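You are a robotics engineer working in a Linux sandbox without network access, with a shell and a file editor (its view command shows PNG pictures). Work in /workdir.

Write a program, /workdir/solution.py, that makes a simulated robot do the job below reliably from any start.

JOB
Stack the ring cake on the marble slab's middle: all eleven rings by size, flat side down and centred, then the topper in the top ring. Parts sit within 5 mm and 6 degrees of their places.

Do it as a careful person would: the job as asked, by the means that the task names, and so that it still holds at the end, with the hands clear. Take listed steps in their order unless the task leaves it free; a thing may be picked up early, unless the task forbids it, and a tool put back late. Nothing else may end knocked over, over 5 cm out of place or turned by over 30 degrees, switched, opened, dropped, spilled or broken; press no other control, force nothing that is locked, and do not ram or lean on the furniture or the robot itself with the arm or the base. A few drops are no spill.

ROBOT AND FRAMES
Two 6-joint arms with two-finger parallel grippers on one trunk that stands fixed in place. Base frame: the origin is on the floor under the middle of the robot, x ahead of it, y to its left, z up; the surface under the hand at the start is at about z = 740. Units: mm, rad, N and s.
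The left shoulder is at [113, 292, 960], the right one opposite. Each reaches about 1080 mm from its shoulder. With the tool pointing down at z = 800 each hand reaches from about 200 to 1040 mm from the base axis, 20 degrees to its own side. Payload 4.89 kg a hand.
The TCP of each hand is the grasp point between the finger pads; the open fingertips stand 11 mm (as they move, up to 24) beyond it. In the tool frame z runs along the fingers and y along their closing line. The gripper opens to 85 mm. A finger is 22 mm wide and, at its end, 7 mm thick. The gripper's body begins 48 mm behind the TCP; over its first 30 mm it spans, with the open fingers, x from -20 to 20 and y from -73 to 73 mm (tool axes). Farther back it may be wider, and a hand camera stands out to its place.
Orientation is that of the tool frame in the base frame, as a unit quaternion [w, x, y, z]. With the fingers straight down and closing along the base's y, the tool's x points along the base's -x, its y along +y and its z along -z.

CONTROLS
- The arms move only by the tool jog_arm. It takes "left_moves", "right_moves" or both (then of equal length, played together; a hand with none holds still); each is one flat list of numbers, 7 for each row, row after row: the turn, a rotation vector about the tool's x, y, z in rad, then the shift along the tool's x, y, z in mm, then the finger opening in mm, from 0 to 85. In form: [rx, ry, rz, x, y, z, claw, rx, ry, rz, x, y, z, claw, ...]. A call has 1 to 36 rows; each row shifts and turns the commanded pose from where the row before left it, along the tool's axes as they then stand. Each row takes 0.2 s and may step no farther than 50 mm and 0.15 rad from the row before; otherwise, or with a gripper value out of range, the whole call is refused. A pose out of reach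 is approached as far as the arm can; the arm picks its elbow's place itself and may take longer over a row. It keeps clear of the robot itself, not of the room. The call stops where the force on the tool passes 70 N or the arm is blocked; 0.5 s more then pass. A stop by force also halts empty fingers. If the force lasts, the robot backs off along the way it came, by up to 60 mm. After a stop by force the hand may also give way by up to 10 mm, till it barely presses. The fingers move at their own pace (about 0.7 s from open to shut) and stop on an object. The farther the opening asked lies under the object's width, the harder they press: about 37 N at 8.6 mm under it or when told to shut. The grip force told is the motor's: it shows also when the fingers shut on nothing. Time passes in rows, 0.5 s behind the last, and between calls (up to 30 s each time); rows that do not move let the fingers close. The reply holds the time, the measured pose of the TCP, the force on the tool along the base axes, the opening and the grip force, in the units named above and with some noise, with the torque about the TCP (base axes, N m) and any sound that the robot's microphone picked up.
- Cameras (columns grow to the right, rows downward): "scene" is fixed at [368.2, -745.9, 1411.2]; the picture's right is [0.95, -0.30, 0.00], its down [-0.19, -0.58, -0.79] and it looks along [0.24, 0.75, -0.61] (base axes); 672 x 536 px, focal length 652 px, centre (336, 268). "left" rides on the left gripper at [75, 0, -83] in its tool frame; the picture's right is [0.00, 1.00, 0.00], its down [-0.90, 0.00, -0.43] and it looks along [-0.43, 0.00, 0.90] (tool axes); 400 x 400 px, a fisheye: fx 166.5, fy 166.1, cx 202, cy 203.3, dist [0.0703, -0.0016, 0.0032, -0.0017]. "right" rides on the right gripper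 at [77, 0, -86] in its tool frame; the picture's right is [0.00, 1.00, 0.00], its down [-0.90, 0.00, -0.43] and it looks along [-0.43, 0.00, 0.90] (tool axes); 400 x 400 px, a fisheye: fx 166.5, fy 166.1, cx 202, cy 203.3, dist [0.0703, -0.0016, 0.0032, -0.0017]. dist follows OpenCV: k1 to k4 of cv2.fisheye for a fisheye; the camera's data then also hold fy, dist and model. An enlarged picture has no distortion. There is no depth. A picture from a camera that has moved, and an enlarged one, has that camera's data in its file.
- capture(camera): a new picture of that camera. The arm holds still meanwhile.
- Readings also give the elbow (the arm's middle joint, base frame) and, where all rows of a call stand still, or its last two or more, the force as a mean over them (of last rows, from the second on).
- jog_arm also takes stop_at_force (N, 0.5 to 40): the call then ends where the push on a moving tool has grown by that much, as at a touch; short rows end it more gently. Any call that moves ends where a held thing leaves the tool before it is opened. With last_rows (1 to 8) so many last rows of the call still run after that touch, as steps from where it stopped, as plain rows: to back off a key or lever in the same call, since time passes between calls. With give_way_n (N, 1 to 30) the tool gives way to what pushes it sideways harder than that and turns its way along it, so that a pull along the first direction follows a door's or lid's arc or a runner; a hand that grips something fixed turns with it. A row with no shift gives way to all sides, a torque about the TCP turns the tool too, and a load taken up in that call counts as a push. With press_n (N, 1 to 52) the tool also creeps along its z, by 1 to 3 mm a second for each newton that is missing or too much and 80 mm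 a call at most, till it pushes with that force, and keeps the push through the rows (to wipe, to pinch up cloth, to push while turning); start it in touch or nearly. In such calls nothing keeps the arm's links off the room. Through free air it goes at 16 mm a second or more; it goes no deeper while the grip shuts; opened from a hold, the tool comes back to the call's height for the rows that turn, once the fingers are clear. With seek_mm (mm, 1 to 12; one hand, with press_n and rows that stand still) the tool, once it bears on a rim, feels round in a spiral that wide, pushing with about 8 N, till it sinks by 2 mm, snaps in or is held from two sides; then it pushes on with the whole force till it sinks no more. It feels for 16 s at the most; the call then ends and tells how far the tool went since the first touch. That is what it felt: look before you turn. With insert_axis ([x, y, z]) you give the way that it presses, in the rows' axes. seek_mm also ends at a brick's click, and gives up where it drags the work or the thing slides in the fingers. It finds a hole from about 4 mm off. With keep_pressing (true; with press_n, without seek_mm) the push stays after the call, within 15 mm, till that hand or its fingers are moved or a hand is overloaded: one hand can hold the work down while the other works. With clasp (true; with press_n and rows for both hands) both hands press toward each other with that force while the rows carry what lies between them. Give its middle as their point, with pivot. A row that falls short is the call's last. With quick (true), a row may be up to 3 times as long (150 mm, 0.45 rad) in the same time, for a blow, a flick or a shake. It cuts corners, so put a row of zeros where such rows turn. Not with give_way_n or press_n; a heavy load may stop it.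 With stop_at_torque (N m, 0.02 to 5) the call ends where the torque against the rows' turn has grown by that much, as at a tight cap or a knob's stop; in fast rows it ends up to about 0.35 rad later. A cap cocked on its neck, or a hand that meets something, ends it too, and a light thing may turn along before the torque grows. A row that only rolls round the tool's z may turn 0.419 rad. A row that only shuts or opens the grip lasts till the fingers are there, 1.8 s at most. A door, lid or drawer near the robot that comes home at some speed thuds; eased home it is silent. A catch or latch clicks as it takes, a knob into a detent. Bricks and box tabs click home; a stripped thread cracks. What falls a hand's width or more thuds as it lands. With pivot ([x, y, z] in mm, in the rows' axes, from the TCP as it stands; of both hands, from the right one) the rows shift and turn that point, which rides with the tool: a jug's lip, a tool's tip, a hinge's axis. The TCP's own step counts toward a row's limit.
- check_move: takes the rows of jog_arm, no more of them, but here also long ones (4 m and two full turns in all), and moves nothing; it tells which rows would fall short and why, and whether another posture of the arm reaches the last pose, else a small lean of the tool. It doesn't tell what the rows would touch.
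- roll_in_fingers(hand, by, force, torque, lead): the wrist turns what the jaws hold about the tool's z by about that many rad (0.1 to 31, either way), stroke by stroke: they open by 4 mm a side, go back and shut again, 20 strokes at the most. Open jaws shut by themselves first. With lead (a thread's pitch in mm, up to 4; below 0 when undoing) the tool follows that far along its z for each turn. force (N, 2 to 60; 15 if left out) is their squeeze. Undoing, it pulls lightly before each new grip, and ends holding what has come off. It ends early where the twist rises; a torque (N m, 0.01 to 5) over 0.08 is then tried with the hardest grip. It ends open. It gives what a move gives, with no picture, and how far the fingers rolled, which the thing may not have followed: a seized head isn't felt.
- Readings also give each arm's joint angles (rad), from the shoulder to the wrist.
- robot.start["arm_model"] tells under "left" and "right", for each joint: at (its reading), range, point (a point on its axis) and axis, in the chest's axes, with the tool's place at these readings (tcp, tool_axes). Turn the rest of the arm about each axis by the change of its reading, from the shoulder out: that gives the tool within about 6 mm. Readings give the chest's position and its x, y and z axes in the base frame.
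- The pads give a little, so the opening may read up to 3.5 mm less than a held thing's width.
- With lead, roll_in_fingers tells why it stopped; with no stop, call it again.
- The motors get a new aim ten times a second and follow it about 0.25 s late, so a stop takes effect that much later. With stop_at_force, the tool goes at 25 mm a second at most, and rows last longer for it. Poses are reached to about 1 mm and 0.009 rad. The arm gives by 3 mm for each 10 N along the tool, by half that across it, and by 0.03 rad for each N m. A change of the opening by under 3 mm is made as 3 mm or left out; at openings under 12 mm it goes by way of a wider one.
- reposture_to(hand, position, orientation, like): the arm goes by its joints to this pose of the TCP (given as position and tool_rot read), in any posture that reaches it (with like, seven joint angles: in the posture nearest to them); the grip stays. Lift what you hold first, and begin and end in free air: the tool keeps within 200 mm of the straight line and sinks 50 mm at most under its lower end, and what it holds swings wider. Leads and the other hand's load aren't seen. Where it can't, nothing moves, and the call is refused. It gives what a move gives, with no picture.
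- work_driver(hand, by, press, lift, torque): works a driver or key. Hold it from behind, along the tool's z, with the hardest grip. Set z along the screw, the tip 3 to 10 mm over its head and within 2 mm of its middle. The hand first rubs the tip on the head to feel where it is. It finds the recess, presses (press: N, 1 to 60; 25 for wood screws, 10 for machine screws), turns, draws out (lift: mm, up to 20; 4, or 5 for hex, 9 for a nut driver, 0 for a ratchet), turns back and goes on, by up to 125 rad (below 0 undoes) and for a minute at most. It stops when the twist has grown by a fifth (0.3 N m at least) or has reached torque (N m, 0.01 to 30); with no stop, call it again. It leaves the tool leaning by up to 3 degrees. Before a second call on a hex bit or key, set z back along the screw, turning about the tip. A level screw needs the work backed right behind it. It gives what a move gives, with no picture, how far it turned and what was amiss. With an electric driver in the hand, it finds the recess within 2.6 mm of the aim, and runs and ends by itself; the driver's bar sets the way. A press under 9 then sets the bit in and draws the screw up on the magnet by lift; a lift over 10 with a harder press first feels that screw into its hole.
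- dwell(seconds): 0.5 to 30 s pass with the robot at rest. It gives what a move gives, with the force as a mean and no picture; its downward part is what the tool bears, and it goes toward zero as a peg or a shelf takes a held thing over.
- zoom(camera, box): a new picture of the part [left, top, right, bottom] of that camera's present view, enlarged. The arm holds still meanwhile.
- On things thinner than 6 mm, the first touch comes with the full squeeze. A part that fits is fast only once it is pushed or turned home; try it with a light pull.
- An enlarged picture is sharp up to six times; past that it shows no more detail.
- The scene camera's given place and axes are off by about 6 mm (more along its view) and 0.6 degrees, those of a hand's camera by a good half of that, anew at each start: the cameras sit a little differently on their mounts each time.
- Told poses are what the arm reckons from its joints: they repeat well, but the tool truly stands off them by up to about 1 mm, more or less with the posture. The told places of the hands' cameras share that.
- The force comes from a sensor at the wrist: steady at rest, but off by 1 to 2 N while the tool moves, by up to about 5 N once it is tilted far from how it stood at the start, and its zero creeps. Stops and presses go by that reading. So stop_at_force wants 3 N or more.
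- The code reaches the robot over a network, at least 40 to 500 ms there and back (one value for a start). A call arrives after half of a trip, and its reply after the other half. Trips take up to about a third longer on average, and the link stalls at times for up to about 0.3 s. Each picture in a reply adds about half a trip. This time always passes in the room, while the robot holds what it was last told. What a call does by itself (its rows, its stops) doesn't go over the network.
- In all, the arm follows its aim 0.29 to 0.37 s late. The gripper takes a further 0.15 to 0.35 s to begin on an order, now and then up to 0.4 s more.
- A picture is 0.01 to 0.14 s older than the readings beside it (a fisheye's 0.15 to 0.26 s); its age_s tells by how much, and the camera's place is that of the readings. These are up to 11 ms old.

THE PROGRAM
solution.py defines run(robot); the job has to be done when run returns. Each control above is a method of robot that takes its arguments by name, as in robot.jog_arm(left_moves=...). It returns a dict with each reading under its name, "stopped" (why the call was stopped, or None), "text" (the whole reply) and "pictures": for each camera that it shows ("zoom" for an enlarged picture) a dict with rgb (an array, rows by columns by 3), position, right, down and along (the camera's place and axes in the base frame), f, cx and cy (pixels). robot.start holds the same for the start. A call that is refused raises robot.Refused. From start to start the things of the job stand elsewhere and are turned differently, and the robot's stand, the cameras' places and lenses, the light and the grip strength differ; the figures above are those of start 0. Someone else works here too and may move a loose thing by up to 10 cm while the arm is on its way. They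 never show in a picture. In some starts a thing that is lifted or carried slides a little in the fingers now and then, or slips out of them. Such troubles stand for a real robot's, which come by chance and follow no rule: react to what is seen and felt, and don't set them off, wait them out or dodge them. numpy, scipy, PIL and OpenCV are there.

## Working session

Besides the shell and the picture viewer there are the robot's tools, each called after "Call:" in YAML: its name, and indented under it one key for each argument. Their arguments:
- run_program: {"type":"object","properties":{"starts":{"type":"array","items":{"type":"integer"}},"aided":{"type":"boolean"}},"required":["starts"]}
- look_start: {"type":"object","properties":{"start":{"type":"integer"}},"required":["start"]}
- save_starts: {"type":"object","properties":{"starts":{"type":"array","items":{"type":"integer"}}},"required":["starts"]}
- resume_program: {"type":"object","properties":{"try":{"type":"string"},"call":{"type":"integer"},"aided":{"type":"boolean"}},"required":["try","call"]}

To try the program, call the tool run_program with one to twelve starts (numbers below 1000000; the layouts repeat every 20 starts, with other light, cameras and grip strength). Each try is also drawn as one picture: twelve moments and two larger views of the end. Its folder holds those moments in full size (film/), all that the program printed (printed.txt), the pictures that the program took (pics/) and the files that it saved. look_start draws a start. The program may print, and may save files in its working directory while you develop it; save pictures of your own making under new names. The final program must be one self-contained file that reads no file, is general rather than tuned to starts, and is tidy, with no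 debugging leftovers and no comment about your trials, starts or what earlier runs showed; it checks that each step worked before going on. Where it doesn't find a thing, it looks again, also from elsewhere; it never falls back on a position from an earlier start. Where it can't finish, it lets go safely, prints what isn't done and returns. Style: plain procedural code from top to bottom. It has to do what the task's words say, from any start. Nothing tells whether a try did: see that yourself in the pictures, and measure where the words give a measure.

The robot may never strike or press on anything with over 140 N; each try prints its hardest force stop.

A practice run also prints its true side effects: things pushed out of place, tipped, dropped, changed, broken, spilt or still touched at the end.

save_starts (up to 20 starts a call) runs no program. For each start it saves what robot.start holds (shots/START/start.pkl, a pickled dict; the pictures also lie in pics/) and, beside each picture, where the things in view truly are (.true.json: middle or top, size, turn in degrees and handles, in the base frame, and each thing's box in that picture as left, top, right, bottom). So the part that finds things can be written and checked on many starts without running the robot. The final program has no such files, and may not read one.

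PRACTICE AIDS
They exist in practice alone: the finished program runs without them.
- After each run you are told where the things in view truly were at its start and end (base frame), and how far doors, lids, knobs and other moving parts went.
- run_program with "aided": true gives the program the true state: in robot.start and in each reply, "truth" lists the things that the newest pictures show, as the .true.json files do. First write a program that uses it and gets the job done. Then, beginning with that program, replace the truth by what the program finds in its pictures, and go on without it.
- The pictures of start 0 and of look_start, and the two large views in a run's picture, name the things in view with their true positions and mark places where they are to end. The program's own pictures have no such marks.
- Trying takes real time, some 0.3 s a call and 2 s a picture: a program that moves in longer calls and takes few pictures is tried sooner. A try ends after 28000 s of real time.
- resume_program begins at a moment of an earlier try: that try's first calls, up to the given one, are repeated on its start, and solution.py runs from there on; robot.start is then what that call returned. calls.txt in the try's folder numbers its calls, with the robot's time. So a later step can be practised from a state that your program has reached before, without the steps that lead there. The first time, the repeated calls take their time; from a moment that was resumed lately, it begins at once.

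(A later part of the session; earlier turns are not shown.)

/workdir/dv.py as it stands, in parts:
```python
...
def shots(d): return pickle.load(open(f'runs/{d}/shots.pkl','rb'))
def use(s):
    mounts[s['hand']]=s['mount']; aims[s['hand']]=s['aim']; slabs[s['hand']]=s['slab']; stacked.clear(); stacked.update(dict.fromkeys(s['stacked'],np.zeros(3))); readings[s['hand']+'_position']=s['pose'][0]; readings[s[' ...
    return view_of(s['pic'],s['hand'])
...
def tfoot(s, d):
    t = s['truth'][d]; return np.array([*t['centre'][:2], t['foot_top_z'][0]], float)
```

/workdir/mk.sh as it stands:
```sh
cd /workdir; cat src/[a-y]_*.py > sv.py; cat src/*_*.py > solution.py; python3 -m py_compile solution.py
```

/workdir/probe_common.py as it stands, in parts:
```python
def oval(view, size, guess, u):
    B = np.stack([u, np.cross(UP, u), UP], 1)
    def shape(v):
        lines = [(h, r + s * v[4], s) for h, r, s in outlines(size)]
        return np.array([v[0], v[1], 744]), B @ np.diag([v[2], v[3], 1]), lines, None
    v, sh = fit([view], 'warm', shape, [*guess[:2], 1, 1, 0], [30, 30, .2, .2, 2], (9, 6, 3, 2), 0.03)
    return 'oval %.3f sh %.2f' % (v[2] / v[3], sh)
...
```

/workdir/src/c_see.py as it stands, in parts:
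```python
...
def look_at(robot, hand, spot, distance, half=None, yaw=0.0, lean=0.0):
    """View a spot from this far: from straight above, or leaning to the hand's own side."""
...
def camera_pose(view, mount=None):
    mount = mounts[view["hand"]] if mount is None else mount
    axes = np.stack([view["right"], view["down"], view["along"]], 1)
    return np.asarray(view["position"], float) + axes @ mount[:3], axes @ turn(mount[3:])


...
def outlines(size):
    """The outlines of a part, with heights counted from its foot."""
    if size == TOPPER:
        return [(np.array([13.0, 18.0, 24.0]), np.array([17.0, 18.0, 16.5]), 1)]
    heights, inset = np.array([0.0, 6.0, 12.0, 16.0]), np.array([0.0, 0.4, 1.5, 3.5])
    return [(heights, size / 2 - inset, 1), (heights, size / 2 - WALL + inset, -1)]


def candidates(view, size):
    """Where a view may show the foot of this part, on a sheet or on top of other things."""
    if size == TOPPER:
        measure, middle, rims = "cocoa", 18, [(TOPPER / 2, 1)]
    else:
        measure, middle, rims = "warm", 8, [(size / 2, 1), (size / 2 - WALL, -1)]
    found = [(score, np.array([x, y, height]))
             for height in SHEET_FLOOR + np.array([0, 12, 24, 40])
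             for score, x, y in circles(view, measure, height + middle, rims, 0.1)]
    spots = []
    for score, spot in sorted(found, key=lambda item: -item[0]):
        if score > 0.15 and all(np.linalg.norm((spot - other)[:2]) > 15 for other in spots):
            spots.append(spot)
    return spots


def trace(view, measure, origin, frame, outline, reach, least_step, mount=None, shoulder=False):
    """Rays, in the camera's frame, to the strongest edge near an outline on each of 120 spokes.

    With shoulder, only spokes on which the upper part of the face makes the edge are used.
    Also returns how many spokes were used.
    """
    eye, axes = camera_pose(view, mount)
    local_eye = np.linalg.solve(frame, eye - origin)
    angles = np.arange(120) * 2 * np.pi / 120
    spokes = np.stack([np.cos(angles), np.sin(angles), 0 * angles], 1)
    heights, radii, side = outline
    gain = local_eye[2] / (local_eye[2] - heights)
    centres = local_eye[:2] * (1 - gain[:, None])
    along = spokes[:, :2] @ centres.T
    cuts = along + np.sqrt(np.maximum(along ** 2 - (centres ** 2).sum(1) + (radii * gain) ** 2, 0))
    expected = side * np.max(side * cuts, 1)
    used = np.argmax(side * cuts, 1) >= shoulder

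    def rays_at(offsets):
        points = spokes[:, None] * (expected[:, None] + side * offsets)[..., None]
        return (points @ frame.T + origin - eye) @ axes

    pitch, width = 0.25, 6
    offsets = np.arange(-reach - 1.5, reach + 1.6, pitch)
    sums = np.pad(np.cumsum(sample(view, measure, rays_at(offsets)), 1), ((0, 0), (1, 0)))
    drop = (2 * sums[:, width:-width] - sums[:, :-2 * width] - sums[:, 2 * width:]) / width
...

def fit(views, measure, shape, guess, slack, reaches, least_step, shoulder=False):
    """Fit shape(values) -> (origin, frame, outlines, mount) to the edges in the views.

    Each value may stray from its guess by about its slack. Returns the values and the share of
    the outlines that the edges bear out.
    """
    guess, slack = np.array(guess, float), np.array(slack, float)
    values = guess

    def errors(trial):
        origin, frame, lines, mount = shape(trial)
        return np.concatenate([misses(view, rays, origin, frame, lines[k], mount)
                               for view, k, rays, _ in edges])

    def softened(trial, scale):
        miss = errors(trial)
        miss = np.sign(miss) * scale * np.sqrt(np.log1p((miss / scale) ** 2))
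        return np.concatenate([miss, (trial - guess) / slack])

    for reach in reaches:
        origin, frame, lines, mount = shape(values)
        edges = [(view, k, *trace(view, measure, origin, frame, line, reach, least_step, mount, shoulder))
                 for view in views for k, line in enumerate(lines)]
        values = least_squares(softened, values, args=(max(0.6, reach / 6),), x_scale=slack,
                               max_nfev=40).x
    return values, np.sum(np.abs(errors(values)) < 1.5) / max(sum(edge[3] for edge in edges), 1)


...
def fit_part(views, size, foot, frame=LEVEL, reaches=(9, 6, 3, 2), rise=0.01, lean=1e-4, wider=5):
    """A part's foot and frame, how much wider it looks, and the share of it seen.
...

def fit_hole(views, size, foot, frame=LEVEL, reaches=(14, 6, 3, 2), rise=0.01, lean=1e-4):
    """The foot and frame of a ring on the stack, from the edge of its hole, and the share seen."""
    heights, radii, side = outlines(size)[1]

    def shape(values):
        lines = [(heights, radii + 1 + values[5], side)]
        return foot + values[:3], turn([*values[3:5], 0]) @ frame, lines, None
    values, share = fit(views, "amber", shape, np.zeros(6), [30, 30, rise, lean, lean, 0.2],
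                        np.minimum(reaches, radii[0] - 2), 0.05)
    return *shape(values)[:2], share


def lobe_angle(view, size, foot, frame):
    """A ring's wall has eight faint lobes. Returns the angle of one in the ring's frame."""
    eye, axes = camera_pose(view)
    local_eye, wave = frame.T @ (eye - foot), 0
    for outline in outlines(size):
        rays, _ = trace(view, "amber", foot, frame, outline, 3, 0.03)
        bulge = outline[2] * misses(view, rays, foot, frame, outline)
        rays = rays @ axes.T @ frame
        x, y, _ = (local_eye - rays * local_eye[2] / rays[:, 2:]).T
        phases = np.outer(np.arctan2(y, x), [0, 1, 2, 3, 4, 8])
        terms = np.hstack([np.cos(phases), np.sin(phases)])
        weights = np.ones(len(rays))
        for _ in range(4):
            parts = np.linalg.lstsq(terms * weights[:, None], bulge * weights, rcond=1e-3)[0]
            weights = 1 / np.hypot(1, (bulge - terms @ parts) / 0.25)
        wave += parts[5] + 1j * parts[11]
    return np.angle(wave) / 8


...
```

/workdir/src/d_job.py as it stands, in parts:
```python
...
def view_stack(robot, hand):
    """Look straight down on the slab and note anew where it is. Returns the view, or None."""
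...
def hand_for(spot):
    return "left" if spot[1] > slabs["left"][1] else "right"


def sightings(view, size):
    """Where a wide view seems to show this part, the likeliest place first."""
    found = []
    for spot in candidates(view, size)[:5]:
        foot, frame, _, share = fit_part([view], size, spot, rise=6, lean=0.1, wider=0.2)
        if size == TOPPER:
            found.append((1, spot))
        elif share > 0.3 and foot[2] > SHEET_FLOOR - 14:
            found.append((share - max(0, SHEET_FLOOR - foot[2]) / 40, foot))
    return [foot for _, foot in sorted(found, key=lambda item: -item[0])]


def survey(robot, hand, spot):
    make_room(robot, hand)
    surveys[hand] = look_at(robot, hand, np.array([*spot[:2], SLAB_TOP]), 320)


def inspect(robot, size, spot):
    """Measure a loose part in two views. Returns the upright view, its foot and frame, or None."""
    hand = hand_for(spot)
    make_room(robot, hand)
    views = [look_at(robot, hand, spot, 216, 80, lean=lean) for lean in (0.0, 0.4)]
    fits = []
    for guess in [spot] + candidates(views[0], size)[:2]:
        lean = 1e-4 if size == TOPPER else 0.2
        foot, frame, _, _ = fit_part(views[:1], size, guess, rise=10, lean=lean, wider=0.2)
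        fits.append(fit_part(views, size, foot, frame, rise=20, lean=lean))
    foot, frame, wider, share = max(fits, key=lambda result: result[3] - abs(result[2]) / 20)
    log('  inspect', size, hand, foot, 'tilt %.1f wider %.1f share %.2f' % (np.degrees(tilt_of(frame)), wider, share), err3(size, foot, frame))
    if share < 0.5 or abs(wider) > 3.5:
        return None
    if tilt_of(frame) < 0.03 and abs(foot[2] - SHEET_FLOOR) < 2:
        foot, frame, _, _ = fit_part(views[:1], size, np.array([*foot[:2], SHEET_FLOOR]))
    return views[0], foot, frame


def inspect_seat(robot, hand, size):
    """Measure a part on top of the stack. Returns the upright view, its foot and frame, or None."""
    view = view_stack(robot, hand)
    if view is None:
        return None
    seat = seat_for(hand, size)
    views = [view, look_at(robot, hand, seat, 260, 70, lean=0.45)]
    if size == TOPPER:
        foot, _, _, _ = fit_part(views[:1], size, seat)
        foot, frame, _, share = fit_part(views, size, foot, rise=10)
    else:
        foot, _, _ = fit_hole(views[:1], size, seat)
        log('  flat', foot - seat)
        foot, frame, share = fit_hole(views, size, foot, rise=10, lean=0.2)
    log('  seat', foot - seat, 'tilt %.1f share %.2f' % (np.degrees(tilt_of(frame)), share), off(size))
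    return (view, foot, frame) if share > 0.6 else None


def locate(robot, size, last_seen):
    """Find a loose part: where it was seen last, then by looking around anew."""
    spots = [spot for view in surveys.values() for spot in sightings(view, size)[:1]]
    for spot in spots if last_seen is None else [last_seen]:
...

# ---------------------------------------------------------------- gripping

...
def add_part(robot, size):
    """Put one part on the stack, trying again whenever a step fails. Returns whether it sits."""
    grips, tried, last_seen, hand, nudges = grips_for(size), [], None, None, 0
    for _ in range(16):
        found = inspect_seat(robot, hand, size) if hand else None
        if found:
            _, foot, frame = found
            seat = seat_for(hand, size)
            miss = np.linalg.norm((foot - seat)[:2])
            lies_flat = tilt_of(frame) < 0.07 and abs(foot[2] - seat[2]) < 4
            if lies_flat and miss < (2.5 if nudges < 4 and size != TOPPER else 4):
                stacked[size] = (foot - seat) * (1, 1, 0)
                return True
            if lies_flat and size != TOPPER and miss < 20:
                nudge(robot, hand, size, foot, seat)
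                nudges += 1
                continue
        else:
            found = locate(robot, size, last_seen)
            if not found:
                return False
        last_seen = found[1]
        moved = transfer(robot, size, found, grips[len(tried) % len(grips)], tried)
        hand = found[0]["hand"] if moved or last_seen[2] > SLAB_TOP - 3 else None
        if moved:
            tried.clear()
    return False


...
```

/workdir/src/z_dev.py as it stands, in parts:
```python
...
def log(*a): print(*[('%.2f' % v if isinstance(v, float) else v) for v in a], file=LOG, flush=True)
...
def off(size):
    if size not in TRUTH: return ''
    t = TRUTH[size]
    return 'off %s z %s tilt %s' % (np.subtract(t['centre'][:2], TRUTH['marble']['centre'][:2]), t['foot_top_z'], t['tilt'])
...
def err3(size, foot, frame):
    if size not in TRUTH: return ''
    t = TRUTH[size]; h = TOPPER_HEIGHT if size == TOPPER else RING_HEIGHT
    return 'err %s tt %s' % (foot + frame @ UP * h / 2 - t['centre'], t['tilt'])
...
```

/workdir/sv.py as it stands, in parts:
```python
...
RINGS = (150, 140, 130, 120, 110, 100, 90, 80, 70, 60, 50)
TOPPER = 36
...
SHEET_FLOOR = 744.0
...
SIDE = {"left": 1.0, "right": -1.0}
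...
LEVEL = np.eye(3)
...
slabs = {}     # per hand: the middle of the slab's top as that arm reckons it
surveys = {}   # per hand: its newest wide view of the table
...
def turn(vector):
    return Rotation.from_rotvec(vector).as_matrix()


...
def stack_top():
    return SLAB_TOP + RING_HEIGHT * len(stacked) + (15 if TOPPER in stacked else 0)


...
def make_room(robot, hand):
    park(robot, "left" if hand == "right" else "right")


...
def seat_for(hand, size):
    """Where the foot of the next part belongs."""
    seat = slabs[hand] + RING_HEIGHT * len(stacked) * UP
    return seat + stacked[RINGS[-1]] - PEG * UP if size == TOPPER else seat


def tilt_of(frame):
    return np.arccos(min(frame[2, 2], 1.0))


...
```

```bash
cd /workdir; python3 - <<'E'
p='src/c_see.py'; s=open(p).read()
s=s.replace('''mount=None, shoulder=False):
    """Rays, in the camera's frame, to the strongest edge near an outline on each of 120 spokes.

    With shoulder, only spokes on which the upper part of the face makes the edge are used.
    Also returns how many spokes were used.
    """''','''mount=None, least_slope=-9):
    """Rays, in the camera's frame, to the strongest edge near an outline on each of 120 spokes.

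    A spoke is used if its ray slants away from the face by the least slope; their number is
    returned too. A slope over zero leaves the edges that the part's upper shoulders make.
    """''')
s=s.replace("    used = np.argmax(side * cuts, 1) >= shoulder\n","    used = side * (expected - spokes @ local_eye) / local_eye[2] > least_slope\n")
s=s.replace("reaches, least_step, shoulder=False):","reaches, least_step, least_slope=-9):")
s=s.replace("""least_step, mount, shoulder))
""","""least_step, mount,
                                  least_slope))
""")
a=s.index('def fit_hole'); b=s.index('def lobe_angle')
s=s[:a]+'''def fit_pose(views, size, foot, frame, shift, least_slope, reaches=(8, 5, 3, 2)):
    """A ring's foot and frame from its shoulders, and the share of them seen."""
    def shape(values):
        lines = [(heights, radii + side * values[5], side) for heights, radii, side in outlines(size)]
        return foot + values[:3], turn([*values[3:5], 0]) @ frame, lines, None
    values, share = fit(views, "amber", shape, np.zeros(6), [shift, shift, 20, 0.2, 0.2, 0.05],
                        reaches, 0.04, least_slope)
    return *shape(values)[:2], share


def fit_hole(view, size, guess):
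    """The foot of the stack's top ring, from the edge of its hole, and the share seen."""
    heights, radii, side = outlines(size)[1]

    def shape(values):
        return np.array([*values[:2], guess[2]]), LEVEL, [(heights, radii + values[2], side)], None
    values, share = fit([view], "amber", shape, [*guess[:2], 1], [30, 30, 0.2],
                        (min(14, radii[0] - 2), 6, 3, 2), 0.05)
    return np.array([*values[:2], guess[2]]), share


'''+s[b:]
open(p,'w').write(s)
E
sh mk.sh; cat > t20.py <<'E'
from dv import *
for run in ['036_start2','036_start5','036_start6']:
  S=shots(run); n=0
  for i,s in enumerate(S):
    if s['tag'].endswith('inspect_seat') or (s['tag'].endswith('/inspect') and abs(s['aim'][1][2,2])<0.95):
      vs=[use(S[i-1]),use(s)]; d=RINGS[len(s['stacked'])]
      if d not in s['truth'] or n>11: continue
      t=s['truth'][d]; f=tfoot(s,d)
      if np.linalg.norm(f[:2]-camera_pose(vs[0])[0][:2])>30: continue
      n+=1
      if s['tag'].endswith('seat'):
        f1,s1=fit_hole(vs[0],d,seat_for(s['hand'],d)); r=[fit_pose(vs[1:],d,f1,LEVEL,0.01,ls) for ls in (0.2,0.35)]
      else:
        f1,fr,_,s1=fit_part(vs[:1],d,candidates(vs[0],d)[0],rise=10,lean=0.2,wider=0.2); r=[fit_pose(vs,d,f1,fr,30,ls) for ls in (0.07,0.15)]
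      print(run[-2:],i,s['tag'][-4:],d,'tt',t['tilt'],f1-f,'%.2f'%s1,*['| %s %.1f %.2f'%(a-f,np.degrees(tilt_of(b)),c) for a,b,c in r])
E
python3 t20.py | head -50
```

```text
t2 11 pect 150 tt 0 [0.  1.5 2.7] 1.00 | [-0.4 -0.1 -0.2] 0.3 1.00 | [-0.4 -0.6  0.1] 1.7 1.00
t2 16 seat 150 tt 0 [1.  1.2 0. ] 1.00 | [ 1.   1.2 -0.4] 1.1 1.00 | [ 1.   1.2 -1.2] 1.1 1.00
t2 18 pect 140 tt 0 [-2.3  0.1  1.8] 0.94 | [-1.4 -1.1  0.4] 0.7 1.00 | [-1.5 -1.1  0.4] 0.9 1.00
t2 23 seat 140 tt 0 [-1.7 -1.5  0. ] 1.00 | [-1.7 -1.5 -0.5] 0.7 0.98 | [-1.7 -1.5  0.3] 1.6 1.00
t2 27 seat 140 tt 0 [-0.9 -2.3  0. ] 0.92 | [-0.9 -2.3  0.3] 0.5 0.97 | [-0.9 -2.3  0.7] 1.1 1.00
t2 31 seat 140 tt 0 [-1.9 -1.7  0. ] 1.00 | [-1.9 -1.7 -0.3] 0.5 0.98 | [-1.9 -1.7  0.5] 1.4 1.00
t2 36 seat 140 tt 0 [-2.6 -1.4  0. ] 0.76 | [-2.6 -1.4 -1. ] 2.0 0.95 | [-2.6 -1.4  0.7] 2.7 0.91
t2 40 seat 140 tt 0 [-2.7 -2.1  0. ] 0.72 | [-2.6 -2.1 -0.4] 1.9 0.94 | [-2.6 -2.1  0.3] 2.3 0.95
t2 44 seat 140 tt 0 [-1.7 -2.4  0. ] 0.69 | [-1.7 -2.4  0. ] 1.3 0.99 | [-1.7 -2.4  0.5] 1.8 1.00
t2 48 seat 140 tt 0 [-1.8 -2.1  0. ] 0.67 | [-1.8 -2.1 -0.3] 0.3 1.00 | [-1.8 -2.1  0.3] 1.2 1.00
t2 52 seat 140 tt 0 [-3.2 -2.2  0. ] 0.81 | [-3.2 -2.2 -0.1] 1.9 0.98 | [-3.2 -2.2  0.8] 2.5 0.95
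t2 56 seat 140 tt 0 [-2.1 -2.1  0. ] 1.00 | [-2.1 -2.1 -0.5] 0.2 1.00 | [-2.1 -2.1  0.1] 1.1 1.00
t5 11 pect 150 tt 0 [-0.1 -1.7  2.5] 1.00 | [-1.  -0.1 -0.2] 0.6 1.00 | [-0.9 -0.4  0. ] 1.3 1.00
t5 16 seat 150 tt 0 [-1.   0.1  0. ] 1.00 | [-1.   0.1 -2.1] 1.6 1.00 | [-1.   0.1 -2.3] 1.7 1.00
t5 18 pect 140 tt 0 [0.2 1.4 1.2] 0.93 | [ 0.9 -0.2 -0. ] 0.9 1.00 | [ 0.9 -0.2  0. ] 1.0 1.00
t5 23 seat 140 tt 0 [0.7 0.1 0. ] 1.00 | [ 0.7  0.1 -0.4] 0.6 0.95 | [ 0.7  0.1 -0.7] 0.9 1.00
t5 32 seat 130 tt 0 [ 1.5 -0.6  0. ] 1.00 | [ 1.5 -0.6 -2.5] 3.3 0.84 | [ 1.5 -0.6 -5.2] 7.2 1.00
t5 36 seat 130 tt 0 [-1.6  1.7  0. ] 0.53 | [-1.6  1.7  2.8] 3.0 0.70 | [-1.6  1.7 -2.1] 6.2 0.89
t5 38 seat 130 tt 0 [ 0.2 -0.8  0. ] 0.61 | [ 0.2 -0.8 -1.3] 2.4 0.88 | [ 0.2 -0.8 -4.7] 4.5 0.96
t5 40 pect 130 tt 0 [-1.8 -0.5  0. ] 0.67 | [-1.4  0.1 -2.4] 5.5 0.81 | [-1.4  0.1 -2.4] 5.6 0.85
t5 45 seat 130 tt 0 [0.3 2.1 0. ] 0.70 | [0.3 2.1 3.3] 6.6 0.64 | [ 0.3  2.1 -3.7] 4.6 0.94
t5 49 seat 130 tt 0 [ 2.2 -3.2  0. ] 0.62 | [ 2.2 -3.2 -5.3] 3.5 0.93 | [ 2.2 -3.2 -5.4] 3.7 0.99
t5 52 seat 130 tt 0 [0.2 6.2 8. ] 0.47 | [0.2 6.2 8.2] 9.9 0.62 | [ 0.2  6.2 -3.3] 6.1 0.88
t5 55 seat 130 tt 0 [1. 5. 8.] 0.48 | [1. 5. 7.] 10.1 0.68 | [ 1.   5.  -4.6] 6.9 0.92
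t6 13 pect 150 tt 0 [-0.3 -0.8  2.3] 1.00 | [-0.3  0.4 -0.5] 0.9 0.98 | [-0.3  0.5 -0.5] 0.7 1.00
t6 16 pect 150 tt 0 [0.  1.7 1.7] 1.00 | [-0.4  0.  -1.1] 0.8 1.00 | [-0.3 -0.2 -1. ] 1.5 1.00
t6 23 pect 140 tt 0 [-0.8  0.2  1.5] 0.99 | [-0.5 -1.   0.4] 1.3 1.00 | [-0.7 -1.2  0.3] 1.6 1.00
t6 28 seat 140 tt 0 [-0.7 -0.9  0. ] 1.00 | [-0.7 -0.9  0. ] 0.3 0.95 | [-0.7 -0.9 -1.6] 2.5 1.00
t6 33 seat 140 tt 0 [-0.6 -0.6  0. ] 0.64 | [-0.6 -0.6 -1.5] 1.2 0.98 | [-0.6 -0.6 -2.2] 0.3 0.98
t6 36 seat 140 tt 0 [-0.9 -1.   0. ] 0.64 | [-0.9 -1.  -0.4] 1.9 0.96 | [-0.9 -1.  -1.9] 0.4 0.98
t6 40 seat 140 tt 0 [-0.8  0.   0. ] 0.70 | [-0.8  0.  -0.9] 1.5 0.99 | [-0.8  0.  -2.2] 0.5 0.96
t6 44 seat 140 tt 0 [-16.3  -7.8   0. ] 0.21 | [-16.3  -7.8   5.7] 22.1 0.39 | [-16.3  -7.8   6.8] 21.7 0.47
t6 47 seat 140 tt 0 [-16.   -7.8   0. ] 0.19 | [-16.   -7.8   5.6] 22.1 0.39 | [-16.   -7.8   6.6] 21.8 0.47
t6 52 seat 140 tt 0 [-0.3 -0.3  0. ] 1.00 | [-0.3 -0.3 -0.4] 2.0 0.97 | [-0.3 -0.3 -1.8] 0.8 1.00
t6 56 seat 140 tt 0 [-0.8  0.2  0. ] 0.68 | [-0.8  0.2 -1.3] 1.7 0.98 | [-0.8  0.2 -2. ] 0.6 1.00
t6 59 seat 140 tt 0 [-1.1 -0.5  0. ] 0.66 | [-1.1 -0.5 -1.4] 1.9 0.98 | [-1.1 -0.5 -2.2] 1.1 0.98
```

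```bash
cd /workdir; python3 - <<'E'
p='src/c_see.py'; s=open(p).read()
a=s.index('def fit_pose'); b=s.index('def lobe_angle')
s=s[:a]+'''def oval(along, across):
    """The stretch of a ring that is slightly out of round."""
    return np.array([[1 + along, across, 0], [across, 1 - along, 0], [0, 0, 1]])


def fit_pose(views, size, foot, frame, reaches=(8, 5, 3, 2)):
    """A ring's foot and frame from its shoulders, how much wider it looks, and the share seen."""
    def shape(values):
        lines = [(heights, radii + values[5] / 2, side) for heights, radii, side in outlines(size)]
        return foot + values[:3], turn([*values[3:5], 0]) @ frame @ oval(*values[6:]), lines, None
    values, share = fit(views, "amber", shape, np.zeros(8), [30, 30, 20, 0.2, 0.2, 1, 0.003, 0.003],
                        reaches, 0.04, least_slope=0.2)
    return foot + values[:3], turn([*values[3:5], 0]) @ frame, values[5], share


def fit_hole(view, size, guess):
    """The foot of the stack's top ring, from the edge of its hole, and the share seen."""
    heights, radii, side = outlines(size)[1]

    def shape(values):
        lines = [(heights, radii + values[2], side)]
        return np.array([*values[:2], guess[2]]), oval(*values[3:]), lines, None
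    values, share = fit([view], "amber", shape, [*guess[:2], 1, 0, 0], [30, 30, 0.2, 0.003, 0.003],
                        (min(14, radii[0] - 2), 6, 3, 2), 0.05)
    return np.array([*values[:2], guess[2]]), share


'''+s[b:]
s=s.replace("for height in SHEET_FLOOR + np.array([0, 12, 24, 40])","for height in {*(SHEET_FLOOR + np.array([0, 12, 24, 40])), stack_top()}")
open(p,'w').write(s)
p='src/d_job.py'; s=open(p).read()
a=s.index('def sightings'); b=s.index('def survey')
s=s[:a]+'''def sightings(views, size):
    """Where wide views seem to show this part, the likeliest place first."""
    found = []
    for view in views:
        for rank, spot in enumerate(candidates(view, size)[:5]):
            foot, _, _, share = fit_part([view], size, spot, rise=6, lean=0.1, wider=0.2)
            if size == TOPPER:
                found.append((share - rank, spot))
            elif share > 0.3 and foot[2] > SHEET_FLOOR - 14:
                found.append((share - max(0, SHEET_FLOOR - foot[2]) / 40, foot))
    return [foot for _, foot in sorted(found, key=lambda item: -item[0])]


'''+s[b:]
a=s.index('def inspect('); b=s.index('# ---------------------------------------------------------------- gripping')
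s=s[:a]+'''def inspect(robot, size, spot):
    """Measure a loose part in three views. Returns the upright view, its foot and frame, or None."""
    hand = hand_for(spot)
    make_room(robot, hand)
    views = [look_at(robot, hand, spot, 216, 80, lean=lean) for lean in (0.0, -0.35, 0.4)]
    fits = []
    for guess in [spot] + candidates(views[0], size)[:2]:
        if size == TOPPER:
            foot, _, _, _ = fit_part(views[:1], size, guess, rise=10, wider=0.2)
            fits.append(fit_part(views, size, foot, rise=20))
        else:
            foot, frame, _, _ = fit_part(views[:1], size, guess, rise=10, lean=0.2, wider=0.2)
            fits.append(fit_pose(views, size, foot, frame))
    foot, frame, wider, share = max(fits, key=lambda result: result[3] - abs(result[2]) / 20)
    log('  inspect', size, hand, foot, 'tilt %.1f wider %.1f share %.2f' % (np.degrees(tilt_of(frame)), wider, share), err3(size, foot, frame))
    if share < 0.6 or abs(wider) > 4:
        return None
    if tilt_of(frame) < 0.04 and abs(foot[2] - SHEET_FLOOR) < 2.5:
        foot, frame = np.array([*foot[:2], SHEET_FLOOR]), LEVEL
    return views[0], foot, frame


def inspect_seat(robot, hand, size):
    """Measure a part on top of the stack. Returns the upright view, its foot and frame, or None."""
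    view = view_stack(robot, hand)
    if view is None:
        return None
    seat = seat_for(hand, size)
    if size == TOPPER:
        plan, _, _, share = fit_part([view], size, seat)
    else:
        plan, share = fit_hole(view, size, seat)
    log('  flat', plan - seat, share, off(size))
    if share < 0.5:
        return None
    views = [look_at(robot, hand, seat, 260, 70, lean=lean) for lean in (-0.4, 0.4)]
    if size == TOPPER:
        foot, frame, wider, share = fit_part(views, size, plan, rise=10)
    else:
        foot, frame, wider, share = fit_pose(views, size, plan, LEVEL)
    log('  seat', foot - seat, 'tilt %.1f wider %.1f share %.2f' % (np.degrees(tilt_of(frame)), wider, share))
    if share < 0.6 or abs(wider) > 5:
        return None
    if tilt_of(frame) * size / 2 < 3.5 and abs(foot[2] - seat[2]) < 4:
        foot, frame = plan, LEVEL
    return view, foot, frame


def locate(robot, size, last_seen):
    """Find a loose part: where it was seen last, then by looking around anew."""
    for spot in sightings(surveys.values(), size)[:1] if last_seen is None else [last_seen]:
        found = inspect(robot, size, spot)
        if found:
            return found
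    hands = sorted(SIDE, key=lambda hand: hand != hand_for(spot))
    for ahead, aside in ((0, 170), (40, 300), (-150, 150), (120, 100), (100, 420)):
        for hand in hands:
            survey(robot, hand, slabs[hand][:2] + (ahead, SIDE[hand] * aside))
            for spot in sightings([surveys[hand]], size)[:2]:
                found = inspect(robot, size, spot)
                if found:
                    return found
    return None


'''+s[b:]
s=s.replace("lies_flat = tilt_of(frame) < 0.07 and abs(foot[2] - seat[2]) < 4","lies_flat = frame is LEVEL and foot[2] == seat[2]")
s=s.replace('''    for spot in sightings(surveys.values(), size)[:1] if last_seen is None else [last_seen]:
        found = inspect(robot, size, spot)
        if found:
            return found
    hands = sorted(SIDE, key=lambda hand: hand != hand_for(spot))
''','''    spots = sightings(surveys.values(), size) if last_seen is None else [last_seen]
    found = inspect(robot, size, spots[0]) if spots else None
    if found:
        return found
    hands = sorted(SIDE, key=lambda hand: bool(spots) and hand != hand_for(spots[0]))
''')
open(p,'w').write(s)
E
sh mk.sh; cat runs/036_start5/calls.txt | sed -n 1,3p
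```

```text
1 2.1 s jog_arm
2 5.4 s jog_arm
3 5.7 s capture
```

Call:
run_program:
  starts: [2,5,6]
  aided: true

```text
start 2: the program ran to its end; ended at 1690 s after 901 calls; force stops 0; side effects: none; picture: runs/037_start2/film.png
truly, at the start (base frame, mm): marble cake slab middle [599.0, -29.0, 749.0], turned -95.0 degrees; cake ring middle [742.0, 319.0, 752.0], turned 90.0 degrees; cake ring middle [748.0, -371.0, 752.0], turned 130.0 degrees; cake ring middle [619.0, 188.0, 752.0], turned 170.0 degrees; cake ring middle [618.0, -231.0, 752.0], turned -150.0 degrees; cake ring middle [764.0, -221.0, 752.0], turned -110.0 degrees; cake ring middle [767.0, 169.0, 752.0], turned -70.0 degrees; cake ring middle [613.0, -405.0, 752.0], turned -30.0 degrees; cake ring middle [597.0, 366.0, 752.0], turned -110.0 degrees; cake ring middle [742.0, 319.0, 752.0], turned 50.0 degrees; cake ring middle [748.0, -371.0, 752.0], turned 90.0 degrees; cake ring middle [619.0, 188.0, 752.0], turned 130.0 degrees; chocolate topper middle [563.0, -321.0, 765.0], turned 90.0 degrees; grey baking sheet middle [684.0, 258.0, 744.0], turned -90.0 degrees; black baking sheet middle [688.0, -305.0, 744.0], turned -90.0 degrees
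truly, at the end (base frame, mm): marble cake slab middle [599.0, -29.0, 749.0], turned -95.0 degrees; cake ring middle [602.0, -29.0, 766.0], turned 90.0 degrees; cake ring middle [598.0, -29.0, 782.0], turned 133.0 degrees; cake ring middle [601.0, -28.0, 798.0], turned 168.0 degrees; cake ring middle [600.0, -30.0, 814.0], turned -150.0 degrees; cake ring middle [599.0, -31.0, 830.0], turned -109.0 degrees; cake ring middle [601.0, -34.0, 846.0], turned -71.0 degrees; cake ring middle [598.0, -30.0, 862.0], turned -30.0 degrees; cake ring middle [599.0, -27.0, 878.0], turned -109.0 degrees; cake ring middle [599.0, -27.0, 894.0], turned 50.0 degrees; cake ring middle [598.0, -30.0, 910.0], turned 91.0 degrees; cake ring middle [598.0, -28.0, 926.0], turned 132.0 degrees; chocolate topper middle [599.0, -28.0, 943.0], turned 96.0 degrees; black baking sheet middle [688.0, -305.0, 744.0], turned -90.0 degrees; grey baking sheet middle [684.0, 258.0, 744.0], turned -90.0 degrees

start 5: the program ran to its end; ended at 1798 s after 900 calls; force stops 0; side effects: none; picture: runs/037_start5/film.png
truly, at the start (base frame, mm): marble cake slab middle [592.0, -10.0, 749.0], turned -90.0 degrees; cake ring middle [746.0, 325.0, 752.0], turned 90.0 degrees; cake ring middle [743.0, -375.0, 752.0], turned 128.0 degrees; cake ring middle [622.0, 195.0, 752.0], turned 170.0 degrees; cake ring middle [619.0, -230.0, 752.0], turned -152.0 degrees; cake ring middle [765.0, -226.0, 752.0], turned -112.0 degrees; cake ring middle [770.0, 175.0, 752.0], turned -70.0 degrees; cake ring middle [607.0, -404.0, 752.0], turned -32.0 degrees; cake ring middle [600.0, 355.0, 752.0], turned 10.0 degrees; cake ring middle [746.0, 325.0, 752.0], turned 50.0 degrees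; cake ring middle [743.0, -375.0, 752.0], turned 88.0 degrees; cake ring middle [622.0, 195.0, 752.0], turned 130.0 degrees; chocolate topper middle [560.0, -318.0, 765.0], turned 88.0 degrees; grey baking sheet middle [688.0, 265.0, 744.0], turned -90.0 degrees; black baking sheet middle [686.0, -307.0, 744.0], turned -92.0 degrees
truly, at the end (base frame, mm): marble cake slab middle [592.0, -10.0, 749.0], turned -90.0 degrees; cake ring middle [591.0, -10.0, 766.0], turned 89.0 degrees; cake ring middle [593.0, -8.0, 782.0], turned 127.0 degrees; cake ring middle [593.0, -11.0, 798.0], turned 171.0 degrees; cake ring middle [611.0, -19.0, 813.0], turned -153.0 degrees; cake ring middle [593.0, -9.0, 829.0], turned -112.0 degrees; cake ring middle [591.0, -9.0, 845.0], turned -72.0 degrees; cake ring middle [593.0, -9.0, 861.0], turned -32.0 degrees; cake ring middle [590.0, -9.0, 877.0], turned 10.0 degrees; cake ring middle [593.0, -10.0, 893.0], turned 49.0 degrees; cake ring middle [592.0, -7.0, 909.0], turned 88.0 degrees; cake ring middle [591.0, -8.0, 925.0], turned 129.0 degrees; chocolate topper middle [591.0, -9.0, 943.0], turned 87.0 degrees; black baking sheet middle [686.0, -307.0, 744.0], turned -92.0 degrees; grey baking sheet middle [688.0, 265.0, 744.0], turned -90.0 degrees

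start 6: the program ran to its end; ended at 744 s after 368 calls; force stops 0; side effects: cake ring1 broken; picture: runs/037_start6/film.png
truly, at the start (base frame, mm): marble cake slab middle [751.0, -24.0, 749.0], turned -80.0 degrees; cake ring middle [845.0, 339.0, 752.0], turned 88.0 degrees; cake ring middle [848.0, -371.0, 752.0], turned 130.0 degrees; cake ring middle [718.0, 213.0, 752.0], turned 168.0 degrees; cake ring middle [718.0, -231.0, 752.0], turned -150.0 degrees; cake ring middle [864.0, -221.0, 752.0], turned -110.0 degrees; cake ring middle [883.0, 178.0, 752.0], turned -24.0 degrees; cake ring middle [713.0, -405.0, 752.0], turned -30.0 degrees; cake ring middle [677.0, 380.0, 752.0], turned -59.0 degrees; cake ring middle [845.0, 339.0, 752.0], turned 48.0 degrees; cake ring middle [848.0, -371.0, 752.0], turned 90.0 degrees; cake ring middle [718.0, 213.0, 752.0], turned 128.0 degrees; chocolate topper middle [663.0, -321.0, 765.0], turned 90.0 degrees; grey baking sheet middle [786.0, 281.0, 744.0], turned -92.0 degrees; black baking sheet middle [788.0, -305.0, 744.0], turned -90.0 degrees
truly, at the end (base frame, mm): marble cake slab middle [751.0, -24.0, 749.0], turned -80.0 degrees; cake ring middle [736.0, -41.0, 766.0], turned 95.0 degrees; cake ring middle [742.0, -21.0, 782.0], turned 156.0 degrees; cake ring middle [717.0, 214.0, 752.0], turned 168.0 degrees; cake ring middle [718.0, -231.0, 752.0], turned -150.0 degrees; cake ring middle [864.0, -221.0, 752.0], turned -110.0 degrees; cake ring middle [882.0, 179.0, 752.0], turned -24.0 degrees; cake ring middle [713.0, -405.0, 752.0], turned -30.0 degrees; cake ring middle [676.0, 381.0, 752.0], turned -59.0 degrees; cake ring middle [845.0, 340.0, 752.0], turned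 48.0 degrees; cake ring middle [848.0, -371.0, 752.0], turned 90.0 degrees; cake ring middle [717.0, 214.0, 752.0], turned 128.0 degrees; chocolate topper middle [663.0, -321.0, 765.0], turned 90.0 degrees; black baking sheet middle [788.0, -305.0, 744.0], turned -90.0 degrees; grey baking sheet middle [785.0, 282.0, 744.0], turned -92.0 degrees
```

```bash
cd /workdir; cat > lg.sh <<'E'
# lg.sh run [from-size [to-size]]
awk -v a="== $2" -v b="== $3" 'BEGIN{p=(a=="== ")} $0==a{p=1} $0==b{p=0} p' runs/$1/log.txt | grep -v "view_stack\|slab check\|droop\|settle\|  floor\|lifted None\|find_slab" | sed 's/stopped in row \([0-9]*\) ([a-z]* hand): the force on the tool changed.*went/TOUCH\1/; s/stopped in row \([0-9]*\) ([a-z]* hand): the held thing left the tool; the commanded pose is now the measured one/LEFT\1/; s/size \[[^]]*\]//; s/expected.*//; s/  */ /g' | cut -c1-125
E
sh lg.sh 037_start6 | head -70
```

```text
right calib [ 2. -6.2 3.1] [-2.1 2.5 1.2] share 1.00 err [ 0.4 -0.5]
left calib [-0.9 2.8 -0.5] [-0.1 -1.5 -0.7] share 1.00 err [-0.1 0.9]
== 150
 inspect 150 left [844.6 339.2 743. ] tilt 1.0 wider 0.2 share 1.00 err [-0.4 0.1 -1. ] tt 0
 last pinch dir -25 ph -1 [ 0.9 0.7 -0. ] wider 0.7 share 0.65 err [0.6 0.9]
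 held true [-0.2 66.1 17.5] tilt 0 
 over None w13.2 F7.7 true [-0.1 66.8 18.5] tilt 2 off [0. 1.] z [785.0, 809.0] tilt 2
 down None [0. 0. 0.] [-0.4, 0.7, 1.1] w13.2 F7.4
 flat [ 0.9 -0.3 0. ] 1.00 off [0. 0.] z [758.0, 774.0] tilt 0
 seat [ 0.8 -0.7 -2. ] tilt 1.2 wider -1.2 share 1.00
== 140
 inspect 140 right [ 847.4 -372.2 744.3] tilt 1.1 wider -0.2 share 1.00 err [-0.7 -1.1 0.3] tt 0
 last pinch dir 175 ph 0 [ 0.9 -0.8 0. ] wider 0.4 share 0.66 err [ 0.3 -2. ]
 held true [ -0.2 -61.1 19.2] tilt 1 
 over None w13.7 F8.1 true [ -0.4 -60.4 18.2] tilt 2 off [-1. 0.] z [801.0, 825.0] tilt 2
 down None [0. 0. 0.] [-0.3, 0.6, 0.4] w13.2 F8.2
 flat [-2.5 -1.1 0. ] 1.00 off [-1. -1.] z [774.0, 790.0] tilt 0
 seat [ 0.4 -2.6 -0.9] tilt 6.8 wider 0.5 share 0.79
 last pinch dir 39 ph -0 [-0.3 5.7 0. ] wider -1.5 share 0.40 err [1.6 3.7]
 lifted LEFT9 w14.7 F1.8
 flat [-1.7 -1.6 0. ] 0.46 off [22. 11.] z [774.0, 791.0] tilt 0
 inspect 140 right [769.9 -15.8 772.9] tilt 3.5 wider -3.8 share 0.88 err [-2.6 -2.8 -1.2] tt 0
 last pinch dir 64 ph -2 [-1. 0.8 -0. ] wider -5.2 share 0.47 err [-4.1 -2. ]
 lifted LEFT11 w11.5 F0.1
 flat [-4. -5.7 0. ] 0.57 off [54. 45.] z [734.0, 809.0] tilt 23
 seat [-4.2 -5.5 -6.3] tilt 7.3 wider 1.4 share 0.78
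 last pinch dir 23 ph 1 [ 1. 5.8 -0. ] wider 1.8 share 0.43 err [-57.2 -45.2]
 held true [20.6 12. 61.2] tilt 22 
 PUT BACK
 down None [0. 0. 0.] [0.0, 0.0, 0.3] w12.0 F0.0
 flat [-8.9 -7.6 0. ] 0.57 off [55. 42.] z [734.0, 808.0] tilt 22
 seat [-9.6 -6.5 -6.4] tilt 8.1 wider 1.5 share 0.77
 last pinch dir 44 ph 1 [-1.5 5.3 -0. ] wider -0.9 share 0.40 err [-65.9 -43.9]
 held true [-9.7 17. 63.1] tilt 22 
 PUT BACK
 down None [0. 0. 0.] [-0.1, 0.2, -0.3] w12.0 F0.1
 flat [-13.9 -12.8 0. ] 0.57 off [54. 40.] z [734.0, 807.0] tilt 22
 seat [-14.9 -11.9 -6.6] tilt 8.4 wider 1.5 share 0.76
 last pinch dir 26 ph 3 [0.7 4.3 0. ] wider 2.6 share 0.40 err [-67.8 -47.9]
 held true [12.2 21.6 63.6] tilt 21 
 PUT BACK
 down None [0. 0. 0.] [0.2, 0.4, -0.1] w11.5 F0.0
 flat [-17.9 -14.8 0. ] 0.57 off [55. 35.] z [733.0, 807.0] tilt 21
 seat [-19. -13.5 -6.6] tilt 9.0 wider 1.7 share 0.75
 last pinch dir 6 ph 9 [1.8 2.3 0. ] wider 5.3 share 0.39 err [-71.9 -46.5]
 flat [-17.9 -14.7 0. ] 0.60 off [60. 35.] z [733.0, 805.0] tilt 21
 seat [-19. -13.5 -6.7] tilt 8.9 wider 1.7 share 0.76
 last pinch dir 16 ph -2 [0.8 4.9 0. ] wider 1.8 share 0.40 err [-77.7 -44.1]
 flat [-17.8 -14.4 0. ] 0.60 off [64. 36.] z [733.0, 805.0] tilt 20
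 seat [-18.4 -13.4 -6.6] tilt 7.9 wider 1.6 share 0.80
 last pinch dir 44 ph 3 [-1.7 5.8 0. ] wider -0.7 share 0.43 err [-86.9 -46. ]
 held true [-0.3 55.5 30.7] tilt 17 
 over None w13.7 F6.9 true [ 0.1 56.4 30.1] tilt 23 off [85. 81.] z [751.0, 841.0] tilt 23
 down None [0. 0. 0.] [-0.4, 0.7, -0.7] w13.7 F8.1
 flat [-2.9 -1.8 0. ] 0.12 off [85. 82.] z [735.0, 783.0] tilt 10
 inspect 140 right [728.5 -42.8 760.5] tilt 0.3 wider 5.4 share 1.00 err [-107.5 -100.7 9.5] tt 10
 inspect 140 right [728.2 -43.2 760.5] tilt 0.6 wider 5.5 share 1.00 err [-107.9 -101.2 9.5] tt 10
 inspect 140 right [728.2 -42.6 760.4] tilt 0.3 wider 5.4 share 1.00 err [-107.8 -100.6 9.4] tt 10
 inspect 140 right [728.1 -42.8 760.2] tilt 1.2 wider 5.8 share 0.99 err [-108. -100.6 9.2] tt 10
 inspect 140 right [728. -42.7 760.4] tilt 1.5 wider 5.5 share 0.99 err [-108.2 -100.5 9.4] tt 10
 inspect 140 right [728.3 -42.5 760.3] tilt 0.3 wider 5.5 share 1.00 err [-107.7 -100.4 9.3] tt 10
 inspect 140 right [728.1 -42.6 760.3] tilt 0.9 wider 5.7 share 1.00 err [-108. -100.5 9.3] tt 10
 inspect 140 right [728.1 -42.7 760.3] tilt 0.9 wider 5.7 share 1.00 err [-108. -100.6 9.3] tt 10
 inspect 140 right [728.2 -42.5 760.1] tilt 0.4 wider 5.7 share 1.00 err [-107.9 -100.4 9.1] tt 10
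 inspect 140 right [728.3 -42.7 760.5] tilt 0.2 wider 5.5 share 1.00 err [-107.7 -100.7 9.5] tt 10
 inspect 140 right [728.1 -42.7 760.5] tilt 1.3 wider 5.6 share 1.00 err [-108.1 -100.5 9.5] tt 10
 inspect 140 right [728.3 -42.4 760.2] tilt 0.9 wider 5.6 share 1.00 err [-107.8 -100.3 9.2] tt 10
 inspect 140 left [831.7 55.3 742.9] tilt 17.8 wider 1.1 share 0.86 err [-3.3 -0.5 -8.5] tt 10
 last pinch dir -69 ph -1 [3. 3.4 0. ] wider 5.9 share 0.53 err [-1.4 0.7]
 held true [-0.5 49. 13.8] tilt 13 
```

```bash
cd /workdir; for s in 2 5; do sh lg.sh 037_start$s | awk '/^==/{printf "\n%s: ", $2} /inspect/{printf "i"} /^ last/{printf "P"} /PUT BACK/{printf "b"} /LOST/{printf "L"} /nudged/{printf "n"} /^ seat/{printf "s"} /^ flat/{printf "f"} /^ over/{printf "o"}'; done; echo; sh lg.sh 037_start5 120 110 | head -60
```

```text
150: iPofsnfsnfsnfsnfs
140: iiiiiiiiiiiiiiiPofs
130: iiiiPofs
120: iiiiPiPbiPofs
110: iiPbiPbiPofs
100: iiiPofs
90: iiiPbfiiPofs
80: iPbiPofs
70: iiPofs
60: iPofs
50: iiiPofs
36: iPofsPofsPofsPofsPofsPofsPofsPofsPofsPofsPofsPofsPofsPfsPofsPo
150: iPofs
140: iiiiiiiPofs
130: iPofsnfsnfsnfsnfs
120: iPofs
110: iiPofsPbfsPbfsPbfsPbfsPbfsPbfsPbfiPbfiiPofs
100: iiPbfiiPbiPofs
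90: iPofs
80: iiiPofs
70: iiPofs
60: iiiPofs
50: iiPiPofs
36: iPofsPofsPofsPofsPofsPofsPfsPofsPofsPofsPofsPofsPofsPfsPofsPo
== 120
 inspect 120 right [ 619.3 -230.3 744. ] tilt 0.5 wider 0.3 share 1.00 err [ 0.3 -0.2 0. ] tt 0
 last spread dir -90 ph -6 [ 0.7 -0.3 0. ] wider -0.8 share 0.68 err [ 1. -0.6]
 held true [0.3 1.3 9.1] tilt 0 
 is_held [-0.4 -0.3 -1. ] share 0.69
 over None w80.1 F0.0 true [0.7 0.4 9.1] tilt 0 off [0. 1.] z [836.0, 852.0] tilt 0
 down None [0. 0. 0.] [-0.3, 0.2, 0.2] w80.1 F0.1
 flat [0.2 0.4 0. ] 1.00 off [1. 1.] z [806.0, 822.0] tilt 0
 seat [ 0.9 1. -1.4] tilt 0.2 wider 0.5 share 0.96
```

```bash
cd /workdir; sh lg.sh 037_start2 150 130 | grep -v "held\|down" | cut -c1-110; sh lg.sh 037_start5 130 120 | grep -v "held\|down"| cut -c1-110;  sh lg.sh 037_start5 110 100 | head -14| cut -c1-110; sh lg.sh 037_start5 36 | head -12| cut -c1-110
```

```text
== 150
 inspect 150 left [741.7 319.2 742.8] tilt 1.1 wider 0.8 share 1.00 err [-0.4 0.3 -1.2] tt 0
 last pinch dir -24 ph -1 [-0.5 0.6 0. ] wider 1.6 share 0.70 err [-0.8 0.8]
 over None w13.6 F7.1 true [ 0.1 64.4 18.4] tilt 2 off [3. 0.] z [786.0, 809.0] tilt 2
 flat [ 3.2 -0.4 0. ] 1.00 off [3. 0.] z [758.0, 774.0] tilt 0
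 seat [ 2.7 -0.1 -1.1] tilt 0.7 wider -0.3 share 1.00
 nudged None [0.0, -0.1, 0.5]
 flat [ 3.2 -0.4 0. ] 1.00 off [3. 0.] z [758.0, 774.0] tilt 0
 seat [ 2.6 0.1 -0.8] tilt 0.7 wider -0.4 share 1.00
 nudged None [0.1, -0.3, 0.3]
 flat [ 3.2 -0.4 0. ] 1.00 off [3. 0.] z [758.0, 774.0] tilt 0
 seat [ 2.5 -0.2 -1.3] tilt 0.7 wider -0.3 share 1.00
 nudged None [0.2, 0.2, 0.3]
 flat [ 3.2 -0.4 0. ] 1.00 off [3. 0.] z [758.0, 774.0] tilt 0
 seat [ 3. 0. -1.2] tilt 0.7 wider -0.4 share 1.00
 nudged None [-0.1, 0.0, 0.3]
 flat [ 2.8 -0.4 0. ] 1.00 off [3. 0.] z [758.0, 774.0] tilt 0
 seat [ 2.7 -0.5 -1.2] tilt 0.7 wider -0.3 share 1.00
== 140
 inspect 140 left [734.3 315.6 771.2] tilt 0.0 wider 0.0 share 0.00 err [-13.7 686.6 27.2] tt 0
 inspect 140 left [602.9 -29.1 759. ] tilt 1.5 wider 7.6 share 0.97 err [-145. 341.7 15. ] tt 0
 inspect 140 right [600.8 -30.2 759.2] tilt 1.0 wider 7.6 share 1.00 err [-147.2 340.9 15.2] tt 0
 inspect 140 right [600.8 -30.2 759. ] tilt 1.3 wider 7.8 share 1.00 err [-147.2 341. 15. ] tt 0
 inspect 140 left [602.8 -28.7 758.6] tilt 0.9 wider 7.8 share 1.00 err [-145.2 342.2 14.6] tt 0
 inspect 140 left [602.5 -28.6 759.4] tilt 0.8 wider 7.3 share 1.00 err [-145.5 342.2 15.4] tt 0
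 inspect 140 right [600.9 -30.6 758.8] tilt 0.4 wider 7.9 share 0.99 err [-147. 340.4 14.8] tt 0
 inspect 140 right [600.9 -30.9 758.3] tilt 1.1 wider 8.2 share 1.00 err [-147. 340. 14.3] tt 0
 inspect 140 left [602.6 -29.2 759.5] tilt 1.5 wider 7.3 share 1.00 err [-145.4 341.6 15.5] tt 0
 inspect 140 left [602.7 -28.9 759.1] tilt 0.8 wider 7.5 share 1.00 err [-145.3 342. 15.1] tt 0
 inspect 140 right [600.9 -30.1 759.1] tilt 1.1 wider 7.6 share 1.00 err [-147. 341. 15.1] tt 0
 inspect 140 right [600.8 -30.5 758.6] tilt 0.2 wider 8.0 share 1.00 err [-147.2 340.5 14.6] tt 0
 inspect 140 left [602.7 -28.8 759.1] tilt 0.5 wider 7.5 share 1.00 err [-145.2 342.1 15.1] tt 0
 inspect 140 right [600.9 -30.2 759.3] tilt 0.5 wider 7.5 share 1.00 err [-147.2 340.8 15.3] tt 0
 inspect 140 right [ 746.6 -371.7 743.1] tilt 0.5 wider 0.9 share 1.00 err [-1.4 -0.7 -0.9] tt 0
 last pinch dir 40 ph -0 [-0.3 -0.8 0. ] wider 0.3 share 0.75 err [-1.7 -1.5]
 over None w13.6 F9.4 true [ -0.2 -61.8 19.3] tilt 0 off [-1. -1.] z [804.0, 821.0] tilt 0
 flat [-0.6 -0.8 0. ] 1.00 off [-1. 0.] z [774.0, 790.0] tilt 0
 seat [-1.7 -0.9 -0.8] tilt 1.0 wider 0.3 share 0.93
== 130
 inspect 130 left [621.1 195.1 743.4] tilt 1.2 wider 0.3 share 1.00 err [-1. 0.2 -0.6] tt 0
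 last pinch dir -144 ph 1 [ 1.4 -1.2 0. ] wider 1.6 share 0.69 err [ 0.5 -1.1]
 over None w13.5 F6.3 true [ 0.9 56.8 18.1] tilt 2 off [-1. 1.] z [818.0, 841.0] tilt 2
 flat [-2.8 -1.1 0. ] 1.00 off [-1. 1.] z [790.0, 806.0] tilt 0
 seat [-3.3 -0.8 -1.3] tilt 2.0 wider -1.0 share 0.93
 nudged None [0.0, 0.8, -0.4]
 flat [-2.7 -1.1 0. ] 1.00 off [-1. 1.] z [790.0, 806.0] tilt 0
 seat [-3.2 -0.6 -1.4] tilt 1.9 wider -1.1 share 0.93
 nudged None [1.1, -0.2, -0.2]
 flat [-2.8 -1.1 0. ] 1.00 off [-1. 1.] z [790.0, 806.0] tilt 0
 seat [-3.4 -0.5 -1.3] tilt 1.7 wider -1.2 share 0.96
 nudged None [0.0, 0.3, 0.3]
 flat [-2.7 -1.1 0. ] 1.00 off [-1. 1.] z [790.0, 806.0] tilt 0
 seat [-3.6 -0.8 -1. ] tilt 1.8 wider -1.3 share 0.95
 nudged None [0.2, -0.1, 0.0]
 flat [-2.7 -1.1 0. ] 1.00 off [-1. 1.] z [790.0, 806.0] tilt 0
 seat [-3.2 -0.8 -1.4] tilt 1.9 wider -0.9 share 0.89
== 110
 inspect 110 right [ 765.3 -226.2 744.1] tilt 0.6 wider 0.1 share 0.40 err [ 0.2 -0.2 0.1] tt 0
 inspect 110 right [ 765.6 -225.9 744. ] tilt 0.7 wider 0.2 share 1.00 err [ 0.5 0.2 -0. ] tt 0
 last spread dir 90 ph -0 [ 0.7 -0.5 0. ] wider -0.9 share 0.68 err [ 1.3 -0.4]
 held true [-0.4 0.9 11.7] tilt 0 
 is_held [-1.6 0.2 0.1] share 0.69
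 over None w68.9 F0.0 true [-173.2 -214.7 119.7] tilt 0 off [ 173. -215.] z [744.0, 760.0] tilt 0
 down None [0. 0. 0.] [-0.1, 0.0, 0.7] w68.9 F0.0
 flat [ 1.9 -2. 0. ] 0.52 off [ 173. -215.] z [744.0, 760.0] tilt 0
 seat [ 1.3 -1. -9.4] tilt 8.0 wider 2.3 share 0.72
 last spread dir 0 ph -0 [-0.6 3.1 0. ] wider 3.1 share 0.46 err [-171.4 217.3]
 held true [-219.9 172.5 79.4] tilt 0 
 is_held [ 0.3 1.1 -0.1] share 0.07
 PUT BACK
== 36
 inspect 36 right [ 561. -317.9 744.9] tilt 0.0 wider 0.2 share 0.75 err [1. 0.1 1.4] tt 0
 last around dir 90 ph 2 [ 0.8 -0.5 0. ] wider -1.1 share 0.65 err [ 1.8 -0.3]
 held true [ 1. 0.9 11.9] tilt 1 
 is_held [-0.2 0.5 -0.5] share 0.75
 over None w35.6 F2.5 true [ 1.8 0.1 12.9] tilt 1 off [-2. 0.] z [952.0, 995.0] tilt 1
 down None [0. 0. 0.] [0.9, 0.8, -0.3] w35.6 F2.8
 flat [0.1 0.4 0. ] 0.88 off [-1. 0.] z [921.0, 964.0] tilt 0
 seat [0.5 0.5 1.4] tilt 0.0 wider -0.2 share 0.68
 last around dir 50 ph 7 [-0.6 0.5 0. ] wider -1.9 share 0.84 err [0.3 0.8]
 held true [ 0.3 0.5 12.9] tilt 0 
 is_held [-0.2 0.7 -0.5] share 0.77
```

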